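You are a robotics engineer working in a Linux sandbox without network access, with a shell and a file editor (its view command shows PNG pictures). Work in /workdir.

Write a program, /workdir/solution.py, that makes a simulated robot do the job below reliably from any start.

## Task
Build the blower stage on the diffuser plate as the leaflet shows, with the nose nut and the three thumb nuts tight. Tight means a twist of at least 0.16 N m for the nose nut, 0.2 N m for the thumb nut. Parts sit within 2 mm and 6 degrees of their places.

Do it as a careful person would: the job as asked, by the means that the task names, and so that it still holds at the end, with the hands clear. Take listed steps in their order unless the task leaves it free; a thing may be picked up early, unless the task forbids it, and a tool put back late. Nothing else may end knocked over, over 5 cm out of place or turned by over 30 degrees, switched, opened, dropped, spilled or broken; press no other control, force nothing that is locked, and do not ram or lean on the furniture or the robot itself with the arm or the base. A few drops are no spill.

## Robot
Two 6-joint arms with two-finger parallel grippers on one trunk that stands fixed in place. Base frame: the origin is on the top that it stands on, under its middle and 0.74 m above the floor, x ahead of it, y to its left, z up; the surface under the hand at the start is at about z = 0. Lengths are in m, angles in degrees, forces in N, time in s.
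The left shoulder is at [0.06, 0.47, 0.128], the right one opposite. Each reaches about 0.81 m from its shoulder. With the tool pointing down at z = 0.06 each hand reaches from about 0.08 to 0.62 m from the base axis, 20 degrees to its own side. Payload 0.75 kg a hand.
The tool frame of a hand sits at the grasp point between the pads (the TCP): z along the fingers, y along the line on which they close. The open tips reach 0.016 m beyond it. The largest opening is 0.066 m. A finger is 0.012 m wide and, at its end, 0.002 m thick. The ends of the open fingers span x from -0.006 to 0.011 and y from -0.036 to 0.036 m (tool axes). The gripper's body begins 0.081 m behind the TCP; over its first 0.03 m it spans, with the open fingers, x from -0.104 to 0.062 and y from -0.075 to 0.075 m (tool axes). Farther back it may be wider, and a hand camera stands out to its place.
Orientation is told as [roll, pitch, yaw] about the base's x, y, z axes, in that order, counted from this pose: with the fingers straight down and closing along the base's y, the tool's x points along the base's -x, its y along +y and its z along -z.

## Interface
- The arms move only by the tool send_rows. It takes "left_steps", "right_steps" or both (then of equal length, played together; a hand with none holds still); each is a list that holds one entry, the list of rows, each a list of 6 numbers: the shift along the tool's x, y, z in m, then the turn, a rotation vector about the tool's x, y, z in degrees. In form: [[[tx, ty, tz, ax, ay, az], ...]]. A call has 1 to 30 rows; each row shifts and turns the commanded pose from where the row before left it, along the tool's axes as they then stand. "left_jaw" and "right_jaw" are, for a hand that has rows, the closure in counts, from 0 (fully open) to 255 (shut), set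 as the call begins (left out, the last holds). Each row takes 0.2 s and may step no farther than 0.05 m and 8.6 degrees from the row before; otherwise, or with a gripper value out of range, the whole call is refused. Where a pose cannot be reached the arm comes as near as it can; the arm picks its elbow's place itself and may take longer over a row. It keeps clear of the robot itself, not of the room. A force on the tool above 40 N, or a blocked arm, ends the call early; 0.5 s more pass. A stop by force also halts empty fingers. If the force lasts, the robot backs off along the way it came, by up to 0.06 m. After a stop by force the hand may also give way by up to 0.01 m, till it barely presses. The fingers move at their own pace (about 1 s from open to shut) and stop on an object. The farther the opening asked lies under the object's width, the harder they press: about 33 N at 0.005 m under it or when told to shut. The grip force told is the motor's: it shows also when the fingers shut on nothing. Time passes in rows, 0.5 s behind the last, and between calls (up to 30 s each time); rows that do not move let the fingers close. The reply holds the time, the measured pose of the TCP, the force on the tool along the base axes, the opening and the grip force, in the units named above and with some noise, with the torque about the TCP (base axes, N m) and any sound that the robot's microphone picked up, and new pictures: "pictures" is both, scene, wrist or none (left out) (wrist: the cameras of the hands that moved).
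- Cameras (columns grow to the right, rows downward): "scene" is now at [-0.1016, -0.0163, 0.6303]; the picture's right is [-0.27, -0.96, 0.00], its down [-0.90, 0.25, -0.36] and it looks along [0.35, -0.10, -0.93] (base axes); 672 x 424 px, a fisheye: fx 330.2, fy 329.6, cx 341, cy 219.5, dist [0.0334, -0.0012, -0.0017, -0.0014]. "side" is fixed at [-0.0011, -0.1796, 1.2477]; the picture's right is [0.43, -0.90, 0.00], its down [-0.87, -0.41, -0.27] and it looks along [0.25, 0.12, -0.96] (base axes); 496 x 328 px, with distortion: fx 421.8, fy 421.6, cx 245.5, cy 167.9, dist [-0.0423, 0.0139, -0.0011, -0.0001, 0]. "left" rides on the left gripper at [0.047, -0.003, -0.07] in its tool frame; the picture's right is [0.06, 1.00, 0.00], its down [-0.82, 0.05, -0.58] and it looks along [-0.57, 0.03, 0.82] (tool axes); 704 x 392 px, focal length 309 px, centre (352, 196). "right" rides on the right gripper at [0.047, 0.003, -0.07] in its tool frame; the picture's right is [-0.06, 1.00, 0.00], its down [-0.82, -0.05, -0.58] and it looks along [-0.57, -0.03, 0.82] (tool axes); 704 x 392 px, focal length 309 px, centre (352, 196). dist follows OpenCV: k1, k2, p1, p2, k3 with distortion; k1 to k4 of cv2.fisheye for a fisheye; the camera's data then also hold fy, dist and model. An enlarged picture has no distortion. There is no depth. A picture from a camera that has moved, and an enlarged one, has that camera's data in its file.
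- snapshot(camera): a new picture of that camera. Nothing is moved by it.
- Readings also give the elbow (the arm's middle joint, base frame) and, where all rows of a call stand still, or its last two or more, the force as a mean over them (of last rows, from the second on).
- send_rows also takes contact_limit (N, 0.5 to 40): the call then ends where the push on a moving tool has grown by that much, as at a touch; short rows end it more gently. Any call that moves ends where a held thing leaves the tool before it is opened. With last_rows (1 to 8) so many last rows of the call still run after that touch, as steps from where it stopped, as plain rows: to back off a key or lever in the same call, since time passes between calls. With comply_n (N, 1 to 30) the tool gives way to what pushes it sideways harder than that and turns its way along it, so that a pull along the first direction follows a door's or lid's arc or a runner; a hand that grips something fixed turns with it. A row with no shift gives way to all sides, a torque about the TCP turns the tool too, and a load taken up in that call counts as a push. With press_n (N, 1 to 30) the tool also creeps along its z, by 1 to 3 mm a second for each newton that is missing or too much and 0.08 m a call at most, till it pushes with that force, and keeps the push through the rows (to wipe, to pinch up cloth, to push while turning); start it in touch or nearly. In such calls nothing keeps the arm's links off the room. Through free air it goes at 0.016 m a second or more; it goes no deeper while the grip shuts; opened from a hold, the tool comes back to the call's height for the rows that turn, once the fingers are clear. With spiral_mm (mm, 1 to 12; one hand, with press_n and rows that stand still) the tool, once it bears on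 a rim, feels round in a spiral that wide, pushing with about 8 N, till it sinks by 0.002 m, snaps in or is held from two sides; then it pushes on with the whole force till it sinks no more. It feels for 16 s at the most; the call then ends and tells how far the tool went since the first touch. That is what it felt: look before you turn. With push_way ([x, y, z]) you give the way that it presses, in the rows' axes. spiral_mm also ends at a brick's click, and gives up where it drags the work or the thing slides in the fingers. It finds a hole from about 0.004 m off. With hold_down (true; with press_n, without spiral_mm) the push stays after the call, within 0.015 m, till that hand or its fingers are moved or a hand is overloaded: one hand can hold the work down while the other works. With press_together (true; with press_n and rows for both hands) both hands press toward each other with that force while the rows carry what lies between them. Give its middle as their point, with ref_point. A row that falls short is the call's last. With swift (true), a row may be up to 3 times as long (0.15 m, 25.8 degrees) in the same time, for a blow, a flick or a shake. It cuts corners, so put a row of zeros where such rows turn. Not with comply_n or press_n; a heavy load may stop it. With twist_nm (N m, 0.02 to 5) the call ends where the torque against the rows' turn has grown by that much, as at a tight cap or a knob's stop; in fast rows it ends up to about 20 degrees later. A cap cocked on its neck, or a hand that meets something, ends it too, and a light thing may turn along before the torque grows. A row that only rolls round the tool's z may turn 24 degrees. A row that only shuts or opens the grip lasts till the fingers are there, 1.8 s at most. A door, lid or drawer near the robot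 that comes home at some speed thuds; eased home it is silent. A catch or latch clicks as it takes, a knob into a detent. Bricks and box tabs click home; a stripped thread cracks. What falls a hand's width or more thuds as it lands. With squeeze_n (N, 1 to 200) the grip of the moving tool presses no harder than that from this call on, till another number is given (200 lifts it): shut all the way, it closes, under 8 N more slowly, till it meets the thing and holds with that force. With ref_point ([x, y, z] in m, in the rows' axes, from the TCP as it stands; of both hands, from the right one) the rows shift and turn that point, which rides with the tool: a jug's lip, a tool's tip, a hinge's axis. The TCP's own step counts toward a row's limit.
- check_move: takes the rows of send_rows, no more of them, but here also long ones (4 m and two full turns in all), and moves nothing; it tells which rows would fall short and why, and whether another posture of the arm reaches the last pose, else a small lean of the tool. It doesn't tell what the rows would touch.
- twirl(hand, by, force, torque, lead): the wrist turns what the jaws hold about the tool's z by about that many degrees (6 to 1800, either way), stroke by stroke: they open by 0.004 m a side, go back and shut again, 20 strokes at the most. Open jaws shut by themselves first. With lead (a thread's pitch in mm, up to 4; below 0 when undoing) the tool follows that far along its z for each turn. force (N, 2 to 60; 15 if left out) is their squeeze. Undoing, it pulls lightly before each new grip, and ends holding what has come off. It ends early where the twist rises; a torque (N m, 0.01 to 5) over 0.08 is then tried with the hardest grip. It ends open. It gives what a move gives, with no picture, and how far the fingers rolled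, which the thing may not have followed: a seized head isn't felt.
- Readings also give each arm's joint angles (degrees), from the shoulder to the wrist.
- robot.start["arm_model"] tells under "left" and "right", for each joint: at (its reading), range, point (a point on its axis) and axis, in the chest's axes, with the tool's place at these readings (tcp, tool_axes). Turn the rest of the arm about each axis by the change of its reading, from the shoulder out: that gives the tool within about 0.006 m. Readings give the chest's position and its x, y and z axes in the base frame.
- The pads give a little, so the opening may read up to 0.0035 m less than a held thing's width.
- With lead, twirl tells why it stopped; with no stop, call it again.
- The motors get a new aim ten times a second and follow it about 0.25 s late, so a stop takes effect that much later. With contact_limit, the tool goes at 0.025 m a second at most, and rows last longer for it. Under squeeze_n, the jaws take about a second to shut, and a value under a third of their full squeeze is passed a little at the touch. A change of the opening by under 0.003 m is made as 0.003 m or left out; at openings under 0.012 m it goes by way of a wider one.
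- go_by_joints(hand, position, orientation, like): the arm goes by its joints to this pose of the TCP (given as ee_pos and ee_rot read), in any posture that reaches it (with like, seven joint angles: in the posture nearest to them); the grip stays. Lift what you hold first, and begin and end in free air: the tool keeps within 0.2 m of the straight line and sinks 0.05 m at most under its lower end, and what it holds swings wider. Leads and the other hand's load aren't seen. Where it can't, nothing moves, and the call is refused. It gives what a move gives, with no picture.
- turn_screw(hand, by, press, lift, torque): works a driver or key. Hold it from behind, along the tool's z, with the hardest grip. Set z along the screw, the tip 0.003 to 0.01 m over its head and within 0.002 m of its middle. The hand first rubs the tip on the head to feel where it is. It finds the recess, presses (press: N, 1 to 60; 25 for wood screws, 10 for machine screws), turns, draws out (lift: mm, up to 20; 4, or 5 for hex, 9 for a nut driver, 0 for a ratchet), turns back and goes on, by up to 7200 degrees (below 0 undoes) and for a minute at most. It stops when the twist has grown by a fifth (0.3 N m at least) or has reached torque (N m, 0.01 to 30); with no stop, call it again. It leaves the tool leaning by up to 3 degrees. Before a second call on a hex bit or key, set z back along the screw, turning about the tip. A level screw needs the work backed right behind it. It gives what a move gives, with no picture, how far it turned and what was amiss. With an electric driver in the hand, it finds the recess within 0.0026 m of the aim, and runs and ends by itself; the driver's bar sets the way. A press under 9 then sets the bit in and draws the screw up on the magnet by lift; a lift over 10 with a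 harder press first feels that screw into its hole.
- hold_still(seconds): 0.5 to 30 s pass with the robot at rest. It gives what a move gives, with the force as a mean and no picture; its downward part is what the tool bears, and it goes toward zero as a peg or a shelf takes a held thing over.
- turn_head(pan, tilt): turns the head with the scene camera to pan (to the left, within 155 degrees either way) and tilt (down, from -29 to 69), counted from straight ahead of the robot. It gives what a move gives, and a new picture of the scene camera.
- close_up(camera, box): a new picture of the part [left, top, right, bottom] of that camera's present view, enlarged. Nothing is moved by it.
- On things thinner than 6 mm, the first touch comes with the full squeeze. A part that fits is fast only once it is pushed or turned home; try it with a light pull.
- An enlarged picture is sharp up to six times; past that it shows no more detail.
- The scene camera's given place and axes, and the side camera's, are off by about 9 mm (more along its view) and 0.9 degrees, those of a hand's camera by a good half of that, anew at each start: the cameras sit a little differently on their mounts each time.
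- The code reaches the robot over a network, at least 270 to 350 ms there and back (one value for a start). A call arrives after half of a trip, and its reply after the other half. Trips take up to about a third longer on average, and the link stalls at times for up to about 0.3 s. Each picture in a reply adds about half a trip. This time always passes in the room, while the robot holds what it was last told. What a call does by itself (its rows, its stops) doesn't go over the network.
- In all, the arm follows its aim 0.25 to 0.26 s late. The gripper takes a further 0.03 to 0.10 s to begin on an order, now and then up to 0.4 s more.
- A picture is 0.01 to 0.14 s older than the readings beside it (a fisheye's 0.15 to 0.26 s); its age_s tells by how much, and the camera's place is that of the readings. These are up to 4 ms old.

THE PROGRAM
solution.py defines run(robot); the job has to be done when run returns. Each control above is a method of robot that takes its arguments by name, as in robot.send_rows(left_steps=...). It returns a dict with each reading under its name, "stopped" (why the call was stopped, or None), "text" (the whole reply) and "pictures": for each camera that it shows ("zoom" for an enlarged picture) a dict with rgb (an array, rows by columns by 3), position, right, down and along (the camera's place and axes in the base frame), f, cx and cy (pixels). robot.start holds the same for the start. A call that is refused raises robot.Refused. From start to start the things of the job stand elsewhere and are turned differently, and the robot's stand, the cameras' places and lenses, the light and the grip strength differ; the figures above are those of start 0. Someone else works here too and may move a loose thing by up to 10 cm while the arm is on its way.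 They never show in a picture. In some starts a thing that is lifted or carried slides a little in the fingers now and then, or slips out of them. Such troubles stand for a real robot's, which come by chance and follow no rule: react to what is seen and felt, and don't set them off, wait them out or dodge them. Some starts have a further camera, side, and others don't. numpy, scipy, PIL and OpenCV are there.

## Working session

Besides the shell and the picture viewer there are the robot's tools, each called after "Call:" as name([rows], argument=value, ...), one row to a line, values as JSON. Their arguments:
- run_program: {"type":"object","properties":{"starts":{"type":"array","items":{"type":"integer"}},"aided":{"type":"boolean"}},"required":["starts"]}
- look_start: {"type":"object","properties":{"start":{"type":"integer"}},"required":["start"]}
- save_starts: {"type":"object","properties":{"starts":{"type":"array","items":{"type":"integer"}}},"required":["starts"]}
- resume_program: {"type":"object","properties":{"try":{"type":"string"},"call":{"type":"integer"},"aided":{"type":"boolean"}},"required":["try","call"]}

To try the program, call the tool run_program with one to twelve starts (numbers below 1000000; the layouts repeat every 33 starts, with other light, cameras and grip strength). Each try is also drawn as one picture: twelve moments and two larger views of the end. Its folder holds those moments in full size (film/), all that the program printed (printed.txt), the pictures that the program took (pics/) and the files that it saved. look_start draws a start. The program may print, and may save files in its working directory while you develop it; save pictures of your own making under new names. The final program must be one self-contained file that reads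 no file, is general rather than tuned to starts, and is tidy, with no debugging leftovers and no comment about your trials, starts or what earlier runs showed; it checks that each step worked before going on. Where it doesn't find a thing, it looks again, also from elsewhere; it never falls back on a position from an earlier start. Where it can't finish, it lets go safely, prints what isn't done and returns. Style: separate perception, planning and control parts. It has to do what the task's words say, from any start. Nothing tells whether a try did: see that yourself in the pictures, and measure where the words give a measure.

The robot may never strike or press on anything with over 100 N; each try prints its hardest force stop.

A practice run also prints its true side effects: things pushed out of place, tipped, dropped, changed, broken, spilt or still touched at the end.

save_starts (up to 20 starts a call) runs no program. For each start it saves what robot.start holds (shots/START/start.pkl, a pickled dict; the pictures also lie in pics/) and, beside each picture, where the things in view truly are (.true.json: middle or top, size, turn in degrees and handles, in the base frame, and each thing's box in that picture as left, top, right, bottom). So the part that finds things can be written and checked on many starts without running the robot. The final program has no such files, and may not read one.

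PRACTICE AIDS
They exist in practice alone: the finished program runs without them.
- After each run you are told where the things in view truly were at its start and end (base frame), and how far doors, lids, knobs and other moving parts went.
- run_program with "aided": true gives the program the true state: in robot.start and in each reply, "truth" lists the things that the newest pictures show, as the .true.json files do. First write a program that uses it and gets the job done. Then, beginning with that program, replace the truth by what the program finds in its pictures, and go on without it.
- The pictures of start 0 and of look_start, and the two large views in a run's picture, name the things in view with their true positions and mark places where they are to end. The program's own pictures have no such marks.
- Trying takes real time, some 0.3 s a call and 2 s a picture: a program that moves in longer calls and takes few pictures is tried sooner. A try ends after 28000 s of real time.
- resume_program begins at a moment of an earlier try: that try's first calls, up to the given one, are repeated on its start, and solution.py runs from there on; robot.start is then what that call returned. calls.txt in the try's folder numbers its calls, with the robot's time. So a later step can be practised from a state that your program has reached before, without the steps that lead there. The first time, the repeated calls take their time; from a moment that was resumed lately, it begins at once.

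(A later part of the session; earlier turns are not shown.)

Call:
run_program(starts=[13,3,28,9])

```text
start 13: the program ran to its end; ended at 3023 s after 823 calls; force stops 0; side effects: none; picture: runs/028_start13/film.png
truly, at the start (base frame, m): diffuser vane middle [0.229, 0.143, 0.011], turned -37.0 degrees; diffuser vane middle [0.228, 0.415, 0.011], turned 173.0 degrees; diffuser vane middle [0.144, -0.057, 0.011], turned 98.0 degrees; diffuser vane middle [0.171, 0.236, 0.011], turned -103.0 degrees; diffuser vane middle [0.273, 0.252, 0.011], turned -71.0 degrees; diffuser vane middle [0.363, 0.222, 0.011], turned 56.0 degrees; diffuser vane middle [0.214, 0.233, 0.011], turned -116.0 degrees; diffuser vane middle [0.151, 0.336, 0.011], turned -102.0 degrees; diffuser vane middle [0.381, 0.276, 0.011], turned -77.0 degrees; shaft collar middle [0.501, 0.418, 0.005], turned -80.0 degrees; labyrinth seal middle [0.371, 0.354, 0.006], turned -121.0 degrees; stage impeller middle [0.604, 0.263, 0.023], turned -166.0 degrees; inlet shroud middle [0.481, -0.411, 0.023], turned -114.0 degrees; spacer sleeve middle [0.331, -0.139, 0.008], turned 160.0 degrees; spacer sleeve middle [0.28, -0.264, 0.008], turned 58.0 degrees; spacer sleeve middle [0.376, -0.146, 0.008], turned -78.0 degrees
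truly, at the end (base frame, m): diffuser vane middle [0.229, 0.143, 0.011], turned -37.0 degrees; diffuser vane middle [0.228, 0.415, 0.011], turned 173.0 degrees; diffuser vane middle [0.144, -0.057, 0.011], turned 98.0 degrees; diffuser vane middle [0.171, 0.236, 0.011], turned -103.0 degrees; diffuser vane middle [0.273, 0.252, 0.011], turned -71.0 degrees; diffuser vane middle [0.363, 0.222, 0.011], turned 56.0 degrees; diffuser vane middle [0.214, 0.233, 0.011], turned -116.0 degrees; diffuser vane middle [0.151, 0.336, 0.011], turned -102.0 degrees; diffuser vane middle [0.381, 0.276, 0.011], turned -77.0 degrees; shaft collar middle [0.31, 0.0, 0.041], turned -140.0 degrees; labyrinth seal middle [0.31, 0.0, 0.038], turned 179.0 degrees; stage impeller middle [0.31, 0.0, 0.069], turned -167.0 degrees; inlet shroud middle [0.481, -0.411, 0.023], turned -114.0 degrees; spacer sleeve middle [0.331, -0.139, 0.008], turned 160.0 degrees; spacer sleeve middle [0.28, -0.264, 0.008], turned 58.0 degrees; spacer sleeve middle [0.376, -0.146, 0.008], turned -78.0 degrees
   454 #227 TROUBLE the left arm was stopped: stopped in row 14 (left hand): the held thing left the tool; the commanded pose is now the measured one
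   819 #309 TROUBLE no free way was found for the left arm
  1220 #400 TROUBLE no nose nut was found that can be taken
  1607 #486 TROUBLE no nose nut was found that can be taken
  2014 #584 TROUBLE no nose nut was found that can be taken
  2272 #644 TROUBLE no free way was found for the left arm
  2632 #731 TROUBLE no nose nut was found that can be taken
Traceback (most recent call last):
  File "solution.py", line 2094, in run
    main(JOB)
    ~~~~^^^^^
  File "solution.py", line 2105, in main
    for kind in KINDS[1:]: j.fit_all(kind)
                           ~~~~~~~~~^^^^^^
  File "solution.py", line 1985, in fit_all
    raise Trouble(f"no {kind.name} was found that can be taken")
<run_path>.Trouble: no nose nut was found that can be taken

clock 3022.7 calls 824 pics 432 real 3410 cpu 53 seated 3

start 3: the program ran to its end; ended at 2270 s after 588 calls; force stops 0; side effects: none; picture: runs/028_start3/film.png
truly, at the start (base frame, m): diffuser vane middle [0.266, 0.074, 0.011], turned -162.0 degrees; diffuser vane middle [0.393, 0.142, 0.011], turned -87.0 degrees; diffuser vane middle [0.208, 0.246, 0.011], turned -172.0 degrees; diffuser vane middle [0.202, 0.325, 0.011], turned 105.0 degrees; diffuser vane middle [0.382, 0.427, 0.011], turned -94.0 degrees; diffuser vane middle [0.222, 0.164, 0.011], turned -26.0 degrees; diffuser vane middle [0.427, -0.177, 0.011], turned -106.0 degrees; diffuser vane middle [0.48, -0.184, 0.011], turned 28.0 degrees; diffuser vane middle [0.356, 0.055, 0.011], turned 119.0 degrees; shaft collar middle [0.092, 0.193, 0.005], turned -122.0 degrees; labyrinth seal middle [0.199, 0.093, 0.006], turned 163.0 degrees; stage impeller middle [0.363, 0.275, 0.023], turned -138.0 degrees; inlet shroud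 middle [0.379, -0.491, 0.023], turned 136.0 degrees; spacer sleeve middle [0.477, -0.085, 0.008], turned 125.0 degrees; spacer sleeve middle [0.329, -0.304, 0.008], turned -118.0 degrees; spacer sleeve middle [0.123, -0.283, 0.008], turned -138.0 degrees
truly, at the end (base frame, m): diffuser vane middle [0.266, 0.074, 0.011], turned -162.0 degrees; diffuser vane middle [0.393, 0.142, 0.011], turned -87.0 degrees; diffuser vane middle [0.208, 0.246, 0.011], turned -172.0 degrees; diffuser vane middle [0.202, 0.325, 0.011], turned 105.0 degrees; diffuser vane middle [0.382, 0.427, 0.011], turned -94.0 degrees; diffuser vane middle [0.222, 0.164, 0.011], turned -26.0 degrees; diffuser vane middle [0.427, -0.177, 0.011], turned -106.0 degrees; diffuser vane middle [0.48, -0.184, 0.011], turned 28.0 degrees; diffuser vane middle [0.356, 0.055, 0.011], turned 119.0 degrees; shaft collar middle [0.311, -0.1, 0.041], turned 147.0 degrees; labyrinth seal middle [0.31, -0.1, 0.038], turned 70.0 degrees; stage impeller middle [0.31, -0.1, 0.069], turned -76.0 degrees; inlet shroud middle [0.379, -0.491, 0.023], turned 136.0 degrees; spacer sleeve middle [0.477, -0.085, 0.008], turned 125.0 degrees; spacer sleeve middle [0.329, -0.304, 0.008], turned -118.0 degrees; spacer sleeve middle [0.123, -0.283, 0.008], turned -138.0 degrees
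   245 #112 TROUBLE the left arm was stopped: stopped in row 1 (left hand): the held thing left the tool; the commanded pose is now the measured one
   352 #161 TROUBLE a pose is out of the right arm's reach
   508 #231 TROUBLE the right arm was stopped: stopped in row 9 (right hand): the held thing left the tool; the commanded pose is now the measured one
   524 #237 TROUBLE the nose nut is no longer where it was
   882 #310 TROUBLE no nose nut was found that can be taken
  1223 #378 TROUBLE no nose nut was found that can be taken
  1580 #449 TROUBLE no nose nut was found that can be taken
  1918 #520 TROUBLE no nose nut was found that can be taken
Traceback (most recent call last):
  File "solution.py", line 2094, in run
    main(JOB)
    ~~~~^^^^^
  File "solution.py", line 2105, in main
    for kind in KINDS[1:]: j.fit_all(kind)
                           ~~~~~~~~~^^^^^^
  File "solution.py", line 1985, in fit_all
    raise Trouble(f"no {kind.name} was found that can be taken")
<run_path>.Trouble: no nose nut was found that can be taken

clock 2269.8 calls 589 pics 268 real 2574 cpu 41 seated 3

start 28: the program ran to its end; ended at 3356 s after 1146 calls; force stops 0; side effects: stage nut1 on the floor; picture: runs/028_start28/film.png
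truly, at the start (base frame, m): diffuser vane middle [0.206, -0.053, 0.011], turned -33.0 degrees; diffuser vane middle [0.329, 0.589, 0.011], turned 34.0 degrees; diffuser vane middle [0.121, 0.326, 0.011], turned -151.0 degrees; diffuser vane middle [0.469, 0.321, 0.011], turned 118.0 degrees; diffuser vane middle [0.207, 0.529, 0.011], turned -112.0 degrees; diffuser vane middle [0.289, 0.282, 0.011], turned -152.0 degrees; diffuser vane middle [0.185, 0.239, 0.011], turned 72.0 degrees; diffuser vane middle [0.242, 0.409, 0.011], turned -5.0 degrees; diffuser vane middle [0.433, 0.121, 0.011], turned -132.0 degrees; shaft collar middle [0.156, 0.128, 0.005], turned 2.0 degrees; labyrinth seal middle [0.117, 0.262, 0.006], turned -163.0 degrees; stage impeller middle [0.492, 0.506, 0.023], turned -136.0 degrees; inlet shroud middle [0.392, -0.302, 0.023], turned -114.0 degrees; spacer sleeve middle [0.235, -0.243, 0.008], turned 140.0 degrees; spacer sleeve middle [0.144, -0.351, 0.008], turned 32.0 degrees; spacer sleeve middle [0.47, 0.235, 0.008], turned -125.0 degrees
truly, at the end (base frame, m): diffuser vane middle [0.205, -0.053, 0.011], turned -31.0 degrees; diffuser vane middle [0.329, 0.589, 0.011], turned 34.0 degrees; diffuser vane middle [0.121, 0.326, 0.011], turned -151.0 degrees; diffuser vane middle [0.469, 0.321, 0.011], turned 118.0 degrees; diffuser vane middle [0.207, 0.529, 0.011], turned -112.0 degrees; diffuser vane middle [0.289, 0.282, 0.011], turned -152.0 degrees; diffuser vane middle [0.185, 0.239, 0.011], turned 72.0 degrees; diffuser vane middle [0.242, 0.409, 0.011], turned -5.0 degrees; diffuser vane middle [0.433, 0.121, 0.011], turned -132.0 degrees; shaft collar middle [0.31, 0.099, 0.041], turned 89.0 degrees; labyrinth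 seal middle [0.31, 0.1, 0.038], turned -72.0 degrees; stage impeller middle [0.31, 0.1, 0.069], turned 138.0 degrees; inlet shroud middle [0.304, 0.111, 0.089], turned 30.0 degrees; spacer sleeve middle [0.404, 0.1, 0.058], turned -128.0 degrees; spacer sleeve middle [0.263, 0.182, 0.058], turned 121.0 degrees; spacer sleeve middle [0.263, 0.019, 0.058], turned 176.0 degrees
   249 #121 TROUBLE the left arm was stopped: stopped in row 4 (left hand): the held thing left the tool; the commanded pose is now the measured one
The nose nut was not made out in its seat.
   744 #385 TROUBLE the right arm was stopped: stopped in row 7 (right hand): the held thing left the tool; the commanded pose is now the measured one
   923 #498 TROUBLE the right arm was stopped: stopped in row 7 (right hand): the held thing left the tool; the commanded pose is now the measured one
   945 #511 TROUBLE the right arm was stopped: stopped in row 6 (right hand): the held thing left the tool; the commanded pose is now the measured one
  1427 #683 TROUBLE the thumb nut did not go in
  1601 #779 TROUBLE the left arm was stopped: stopped in row 16 (left hand): the held thing left the tool; the commanded pose is now the measured one
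  1984 #860 TROUBLE no thumb nut was found that can be taken
  2326 #930 TROUBLE no thumb nut was found that can be taken
  2650 #999 TROUBLE no thumb nut was found that can be taken
  3006 #1074 TROUBLE no thumb nut was found that can be taken
Traceback (most recent call last):
  File "solution.py", line 2094, in run
    main(JOB)
    ~~~~^^^^^
  File "solution.py", line 2105, in main
    for kind in KINDS[1:]: j.fit_all(kind)
                           ~~~~~~~~~^^^^^^
  File "solution.py", line 1985, in fit_all
    raise Trouble(f"no {kind.name} was found that can be taken")
<run_path>.Trouble: no thumb nut was found that can be taken

clock 3355.5 calls 1147 pics 364 real 4294 cpu 52 seated 8

start 9: the program ran to its end; ended at 2786 s after 738 calls; force stops 1, the hardest at 54 N; side effects: none; picture: runs/028_start9/film.png
truly, at the start (base frame, m): diffuser vane middle [0.212, 0.142, 0.011], turned 79.0 degrees; diffuser vane middle [0.299, 0.081, 0.011], turned -159.0 degrees; diffuser vane middle [0.293, 0.375, 0.011], turned 145.0 degrees; diffuser vane middle [0.414, 0.003, 0.011], turned -21.0 degrees; diffuser vane middle [0.326, 0.133, 0.011], turned 23.0 degrees; diffuser vane middle [0.06, 0.184, 0.011], turned -60.0 degrees; diffuser vane middle [0.055, -0.094, 0.011], turned -113.0 degrees; diffuser vane middle [0.245, 0.036, 0.011], turned 168.0 degrees; diffuser vane middle [0.094, 0.038, 0.011], turned -70.0 degrees; shaft collar middle [0.175, 0.27, 0.005], turned 122.0 degrees; labyrinth seal middle [0.316, 0.293, 0.006], turned -148.0 degrees; stage impeller middle [0.487, 0.2, 0.023], turned 71.0 degrees; inlet shroud middle [0.332, -0.565, 0.023], turned -143.0 degrees; spacer sleeve middle [0.354, 0.069, 0.008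], turned 87.0 degrees; spacer sleeve middle [0.431, -0.193, 0.008], turned 110.0 degrees; spacer sleeve middle [0.291, -0.405, 0.008], turned -89.0 degrees
truly, at the end (base frame, m): diffuser vane middle [0.212, 0.142, 0.011], turned 79.0 degrees; diffuser vane middle [0.299, 0.081, 0.011], turned -159.0 degrees; diffuser vane middle [0.293, 0.375, 0.011], turned 145.0 degrees; diffuser vane middle [0.414, 0.003, 0.011], turned -21.0 degrees; diffuser vane middle [0.326, 0.133, 0.011], turned 23.0 degrees; diffuser vane middle [0.06, 0.184, 0.011], turned -60.0 degrees; diffuser vane middle [0.055, -0.094, 0.011], turned -113.0 degrees; diffuser vane middle [0.245, 0.036, 0.011], turned 168.0 degrees; diffuser vane middle [0.094, 0.038, 0.011], turned -70.0 degrees; shaft collar middle [0.26, -0.1, 0.041], turned 32.0 degrees; labyrinth seal middle [0.26, -0.1, 0.038], turned 93.0 degrees; stage impeller middle [0.26, -0.1, 0.069], turned 43.0 degrees; inlet shroud middle [0.332, -0.565, 0.023], turned -143.0 degrees; spacer sleeve middle [0.354, 0.069, 0.008], turned 87.0 degrees; spacer sleeve middle [0.431, -0.193, 0.008], turned 110.0 degrees; spacer sleeve middle [0.291, -0.405, 0.008], turned -89.0 degrees
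   333 #171 TROUBLE the nose nut was not made out from close by
   473 #240 TROUBLE the right arm was stopped: stopped in row 10 (right hand): the force on the tool passed its limit at 54 N (the readings are from after the stop); the commanded pose is now the meas
   837 #324 TROUBLE no nose nut was found that can be taken
  1219 #406 TROUBLE no nose nut was found that can be taken
  1592 #483 TROUBLE no nose nut was found that can be taken
  1989 #568 TROUBLE no nose nut was found that can be taken
  2402 #655 TROUBLE no nose nut was found that can be taken
Traceback (most recent call last):
  File "solution.py", line 2094, in run
    main(JOB)
    ~~~~^^^^^
  File "solution.py", line 2105, in main
    for kind in KINDS[1:]: j.fit_all(kind)
                           ~~~~~~~~~^^^^^^
  File "solution.py", line 1985, in fit_all
    raise Trouble(f"no {kind.name} was found that can be taken")
<run_path>.Trouble: no nose nut was found that can be taken

clock 2785.1 calls 739 pics 349 real 3129 cpu 46 seated 3
```

```bash
cd /workdir && for s in 13 3 9; do echo "== $s"; grep -n -A28 "MOVE.*nose" runs/028_start$s/lines.txt | grep -v " id " | cut -c1-220 | head -50; done
```

```text
== 13
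57:   305 #161 MOVE 4 nose nut left lean 22 spin 0 w 22 from [  6. 513.] to [-126.  130.    0.] cost 9.8
58-   313 #163   confirm 0.75 [ 0.1 -0.4  0.4  1.   0.   0. ] v 59
59-   321 #169   picked 20.7
60-   321 #170   held 0.83 [-0.3 -0.2  0.9  1.  -0.  -0.2] v 60
61:   332 #175 MOVE 5 nose nut left lean 0 spin 180 w 22 from [-126.  130.] to [ 0.  0. 92.] cost 0.0
62-   343 #178   confirm 0.36 [-6.6  0.5 -0.   0.   0.   0. ] v 61
63-   352 #185   picked 20.7
64-   362 #187   sight True [-0.1 -0.5 -0.3] [-0.1  0.  -0.1]
65-   362 #188   held 0.65 [-3.9  0.3 -0.9 -0.   0.2 -0.1] v 63
66-   374 #198   sink [0.3 0.6 2.2] -> [-0.   0.2 -3.9 -0.4  0.1  0. ] aim -6.5
67-   378 #199   roll 0 q6 154.3 lag -0.67 T [0.26, 0.07, 0.02] F [-3.9, 6.5, 9.6] op 0.0206 28.1 axis [ 1.5 -0.5 94.4] tilt 0.6 []
68-   383 #200   roll 31 q6 -154.3 lag 0.75 T [-0.21, -0.1, 0.01] F [-6.2, 12.1, -2.5] op 0.0316 0.0 axis [ 1.3 -2.3 84.3] tilt 0.8 []
69-   392 #206   roll 0 q6 154.3 lag -0.64 T [-0.19, -0.12, 0.02] F [-2.1, 2.5, -1.4] op 0.0207 27.7 axis [-0.8  1.2 98. ] tilt 1.0 []
70-   396 #207   roll 31 q6 -154.4 lag 0.55 T [-0.15, -0.1, 0.01] F [-2.5, 5.1, -1.7] op 0.0308 0.0 axis [-1.1  1.9 97.8] tilt 1.2 []
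71-   404 #211   roll 0 q6 154.4 lag -0.57 T [-0.05, -0.11, 0.02] F [0.8, -3.8, 0.5] op 0.0206 28.2 axis [-0.5  0.8 93.5] tilt 1.3 []
72-   408 #212   roll 31 q6 -154.5 lag 0.56 T [0.12, -0.01, -0.01] F [-0.4, -0.7, 0.0] op 0.0306 0.1 axis [-0.5  0.8 94.7] tilt 1.3 []
73-   412 #213   roll 0 q6 154.2 lag -0.75 T [-0.13, -0.1, 0.02] F [0.4, -0.3, 0.1] op 0.0207 28.1 axis [-0.2  0.7 94. ] tilt 1.3 []
74-   417 #214   roll 31 q6 -154.4 lag 0.67 T [-0.11, -0.1, 0.02] F [-2.4, 3.3, -1.6] op 0.0308 0.0 axis [-0.7  0.9 93.5] tilt 1.3 []
75-   422 #216   roll 0 q6 154.4 lag -0.7 T [-0.01, -0.21, 0.01] F [0.2, -0.5, 1.2] op 0.0211 27.6 axis [-0.3  0.7 93.8] tilt 1.3 []
76-   426 #217   roll 31 q6 -154.3 lag 0.65 T [0.09, 0.05, -0.02] F [-0.5, 0.4, -0.1] op 0.0309 0.0 axis [-0.1  1.1 94.7] tilt 1.4 []
77-   433 #220   roll 0 q6 154.2 lag -0.77 T [-0.16, -0.13, 0.04] F [-3.1, 6.5, 0.0] op 0.0209 27.7 axis [-0.2  0.5 90.4] tilt 1.8 []
78-   437 #221   roll 31 q6 -154.3 lag 0.7 T [0.13, 0.08, -0.06] F [5.7, -8.6, 2.5] op 0.0309 0.2 axis [ 0.3  0.3 90. ] tilt 1.6 []
79-   443 #223   roll 0 q6 153.9 lag -1.0 T [0.0, 0.13, 0.22] F [3.7, -7.4, 0.0] op 0.0206 28.0 axis [ 0.1  0.8 89.6] tilt 1.6 []
80-   447 #224   roll 31 q6 -154.4 lag 0.52 T [-0.1, -0.1, 0.0] F [-0.9, 1.3, -2.7] op 0.0316 0.1 axis [ 0.1  0.8 90.4] tilt 1.7 []
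81-   454 #227 TROUBLE the left arm was stopped: stopped in row 14 (left hand): the held thing left the tool; the commanded pose is now the measured one
88-   819 #309 TROUBLE no free way was found for the left arm
== 3
53:   300 #141 MOVE 6 nose nut left lean 22 spin 0 w 22 from [-207.  219.] to [-95. 201.   0.] cost 10.3
54-   309 #143   confirm 0.9 [ 0.1  1.5 -0.8  0.9  0.   0. ] v 53
55-   317 #149   picked 21.5
56-   317 #150   held 0.87 [ 0.8 -0.1  0.3 -0.2  6.5  0. ] v 54
57:   332 #156 MOVE 7 nose nut right lean 0 spin 180 w 22 from [-95. 201.] to [ 0.  0. 92.] cost 0.5
59-   352 #161   confirm 0.32 [ 4.4  6.4 -0.   0.   0.   0. ] v 55
60-   352 #161 TROUBLE a pose is out of the right arm's reach
61:   352 #161 MOVE 8 nose nut left lean 0 spin 30 w 22 from [-82. 210.] to [-170.  200.    0.] cost 4.0
62-   368 #165   confirm 0.58 [-0.4  0.2 -0.1  0.   0.   0. ] v 56
63-   377 #172   picked 20.8
64:   385 #177 MOVE 9 nose nut right lean 0 spin 150 w 22 from [-170.  200.] to [ 0.  0. 92.] cost 0.0
65-   400 #181   confirm 0.69 [-0.4  3.5 -0.1  0.   0.   0. ] v 57
66-   417 #195   picked 20.8
67-   422 #196   sight True [-0.2  0.3  0. ] [-0.1  0.4  0.1]
68-   422 #197   held 0.74 [ 0.2  0.1 -1.1 -0.9 -1.4 -0. ] v 59
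69-   431 #204   sink [0.1 0.3 5.6] -> [-0.2  0.7 -4.6  0.7 -0.6 -0.3] aim -6.5
70-   435 #205   roll 0 q6 154.0 lag -0.96 T [0.12, -0.19, 0.05] F [-2.8, -6.3, 6.5] op 0.0208 23.9 axis [-0.6 -2.2 93.5] tilt 3.3 []
71-   440 #206   roll 31 q6 -154.7 lag 0.37 T [0.08, -0.05, 0.0] F [-1.0, -0.4, 1.0] op 0.0307 0.1 axis [-2.3 -0.2 87.7] tilt 3.7 []
72-   448 #210   roll 0 q6 154.4 lag -0.5 T [0.14, -0.17, 0.04] F [-2.7, -2.8, -1.0] op 0.0208 24.4 axis [-0.5 -0.5 96.3] tilt 2.7 []
73-   452 #211   roll 31 q6 -154.4 lag 0.56 T [-0.09, 0.07, -0.01] F [0.7, -0.3, 0.3] op 0.0307 0.1 axis [ 0.8 -0.9 96.4] tilt 2.6 []
74-   462 #217   roll 0 q6 153.9 lag -1.08 T [-0.04, -0.11, 0.04] F [1.8, 3.5, 1.1] op 0.0208 23.7 axis [-0.6 -0.6 94.4] tilt 3.5 []
75-   466 #218   roll 31 q6 -154.4 lag 0.53 T [0.08, -0.02, -0.03] F [-0.2, -1.3, -2.3] op 0.031 0.2 axis [-0.6 -0.8 94.4] tilt 3.5 []
76-   471 #220   roll 0 q6 154.0 lag -1.05 T [-0.11, -0.1, 0.05] F [-1.6, -0.5, 2.0] op 0.0208 23.8 axis [-0.6 -0.7 91. ] tilt 4.3 []
77-   476 #221   roll 31 q6 -154.7 lag 0.28 T [-0.11, 0.06, -0.08] F [0.0, -1.1, 0.8] op 0.031 0.0 axis [-0.4 -0.5 90.5] tilt 4.3 []
78-   480 #222   roll 0 q6 154.2 lag -0.84 T [0.01, -0.14, 0.05] F [-1.4, -2.2, 0.3] op 0.0208 23.6 axis [-0.8  0.2 90. ] tilt 4.2 []
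79-   484 #223   roll 31 q6 -154.3 lag 0.7 T [-0.14, 0.09, -0.01] F [-0.8, -1.8, 1.4] op 0.0307 0.0 axis [ 0.  -0.3 90.4] tilt 4.2 []
80-   490 #225   roll 0 q6 154.1 lag -0.95 T [-0.08, -0.18, 0.05] F [1.7, 3.6, 0.2] op 0.0211 24.6 axis [-0.7 -0.2 91.3] tilt 4.7 []
81-   494 #226   roll 31 q6 -154.6 lag 0.44 T [0.07, -0.09, 0.02] F [-1.4, -2.4, -1.7] op 0.031 0.0 axis [-0.3 -0.4 91.5] tilt 4.6 []
82-   498 #227   roll 0 q6 153.4 lag -1.57 T [0.22, -0.03, 0.16] F [4.4, 8.4, -7.4] op 0.0205 23.9 axis [-0.2  5.4 90.1] tilt 3.8 []
83-   502 #228   roll 31 q6 -154.4 lag 0.61 T [0.06, 0.01, -0.01] F [-1.0, -1.3, -2.4] op 0.0314 0.1 axis [-0.6 -0.4 90.4] tilt 4.9 []
84-   508 #231 TROUBLE the right arm was stopped: stopped in row 9 (right hand): the held thing left the tool; the commanded pose is now the measured one
85:   512 #234 MOVE 10 nose nut left lean 0 spin 30 w 22 from [-90. 207.] to [-170.  200.    0.] cost 4.0
86-   524 #237 TROUBLE the nose nut is no longer where it was
87-   882 #310 searched [9, 0, 0, 0, 0, 3, 1, 3]
88-   882 #310 TROUBLE no nose nut was found that can be taken
89-  1223 #378 searched [9, 0, 0, 0, 0, 3, 1, 3]
90-  1223 #378 TROUBLE no nose nut was found that can be taken
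91-  1580 #449 searched [9, 0, 0, 0, 0, 3, 1, 3]
92-  1580 #449 TROUBLE no nose nut was found that can be taken
94-  1918 #520 searched [9, 0, 0, 0, 0, 3, 1, 3]
95-  1918 #520 TROUBLE no nose nut was found that can be taken
96-  2270 #588 searched [9, 0, 0, 0, 0, 3, 1, 3]
97-  2270 #588 Traceback (most recent call last):
98-  File "solution.py", line 2094, in run
99-    main(JOB)
100-    ~~~~^^^^^
101-  File "solution.py", line 2105, in main
102-    for kind in KINDS[1:]: j.fit_all(kind)
103-                           ~~~~~~~~~^^^^^^
104-  File "solution.py", line 1985, in fit_all
== 9
51:   292 #154 MOVE 4 nose nut left lean 22 spin 0 w 22 from [-203.  365.] to [-30. 186.   0.] cost 9.9
52-   299 #156   confirm 0.61 [ 0.1  2.   0.9 -1.6  0.  -0. ] v 51
53-   307 #162   picked 21.1
54-   307 #163   held 0.8 [ 0.5 -0.2  0.2 -0.6 -0.1  0.1] v 52
55:   319 #168 MOVE 5 nose nut right lean 0 spin 330 w 22 from [-30. 186.] to [ 0.  0. 92.] cost 0.0
56-   333 #171 TROUBLE the nose nut was not made out from close by
58-   339 #174 searched [9, 0, 0, 0, 1, 3, 1, 3]
59:   339 #174 MOVE 7 nose nut right lean 0 spin 180 w 22 from [-28. 195.] to [ 0.  0. 92.] cost 0.5
60-   348 #176   confirm 0.52 [-0.2 -1.5 -0.   0.   0.   0. ] v 56
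61-   355 #181   picked 20.8
62-   360 #182   sight True [ 0.4 -0.4 -0.2] [ 0.2 -0.2 -0.1]
63-   360 #183   held 0.85 [-0.4 -0.   0.1 -0.2  0.1  0. ] v 58
64-   367 #188   sink [-0.2  0.1  4.7] -> [-0.1 -0.7 -3.4 -0.5  0.6 -0.2] aim -6.5
65-   371 #189   roll 0 q6 154.1 lag -0.95 T [0.11, 0.03, 0.02] F [-2.9, -7.7, 5.8] op 0.0208 22.9 axis [-0.3 -0.2 94.6] tilt 1.2 []
66-   375 #190   roll 31 q6 -154.4 lag 0.6 T [0.12, -0.14, 0.01] F [-1.0, -3.4, 0.0] op 0.0307 0.0 axis [-0.2 -0.3 88.8] tilt 1.6 []
67-   387 #197   roll 0 q6 154.7 lag -0.35 T [0.09, -0.16, 0.08] F [2.0, 0.3, -0.2] op 0.0208 22.9 axis [-0.1 -1.6 96.3] tilt 1.0 []
68-   391 #198   roll 31 q6 -154.4 lag 0.6 T [-0.08, 0.08, -0.03] F [1.7, 1.6, -0.9] op 0.0307 0.0 axis [-1.2 -1.5 97. ] tilt 1.1 []
69-   400 #203   roll 0 q6 154.3 lag -0.81 T [-0.14, 0.04, 0.04] F [0.3, 3.6, 1.8] op 0.0208 22.8 axis [-0.1 -1.3 93.3] tilt 1.3 []
70-   404 #204   roll 31 q6 -155.1 lag -0.12 T [-0.06, -0.09, 0.02] F [-1.4, -0.3, -1.5] op 0.0307 0.1 axis [-0.2 -1.3 93.7] tilt 1.3 []
71-   414 #210   roll 0 q6 154.3 lag -0.67 T [0.13, 0.04, 0.0] F [-1.7, -1.6, -0.1] op 0.0208 23.0 axis [-0.3 -0.5 94. ] tilt 1.2 []
72-   419 #211   roll 31 q6 -154.3 lag 0.75 T [-0.06, 0.11, -0.02] F [1.5, 3.1, 0.2] op 0.0307 0.0 axis [ 0.2 -1.  94. ] tilt 1.3 []
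73-   429 #217   roll 0 q6 154.1 lag -0.87 T [-0.02, 0.12, -0.01] F [1.2, 0.9, -0.5] op 0.0208 23.0 axis [-0.3 -0.6 93.7] tilt 1.2 []
74-   433 #218   roll 31 q6 -154.5 lag 0.43 T [0.11, -0.11, 0.02] F [-1.2, -2.4, -1.8] op 0.0307 0.0 axis [-0.2 -1.5 93.9] tilt 1.4 []
75-   448 #228   roll 0 q6 154.3 lag -0.75 T [-0.08, 0.11, 0.02] F [2.3, 0.2, 0.1] op 0.0211 23.0 axis [-0.3 -0.7 92.5] tilt 1.4 []
76-   452 #229   roll 31 q6 -154.7 lag 0.32 T [0.1, -0.03, 0.03] F [-0.5, -1.4, -1.3] op 0.031 0.1 axis [-1.1 -0.3 92.4] tilt 1.3 []
77-   459 #232   roll 0 q6 154.0 lag -0.94 T [-0.15, -0.09, 0.11] F [1.9, 2.2, 0.4] op 0.0208 23.0 axis [-0.3 -0.6 91.2] tilt 1.6 []
78-   463 #233   roll 31 q6 -154.4 lag 0.67 T [-0.05, 0.01, -0.02] F [0.6, 0.7, 0.5] op 0.0307 0.1 axis [-0.6 -0.6 91.7] tilt 1.6 []
79-   473 #240 TROUBLE the right arm was stopped: stopped in row 10 (right hand): the force on the tool passed its limit at 54 N (the readings are from after the stop); the commanded pose is now the measured one
80-   837 #324 searched [9, 0, 0, 0, 0, 3, 1, 3]
81-   837 #324 TROUBLE no nose nut was found that can be taken
84-  1219 #406 searched [9, 0, 0, 0, 0, 3, 1, 3]
85-  1219 #406 TROUBLE no nose nut was found that can be taken
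86-  1592 #483 searched [9, 0, 0, 0, 0, 3, 1, 3]
87-  1592 #483 TROUBLE no nose nut was found that can be taken
```

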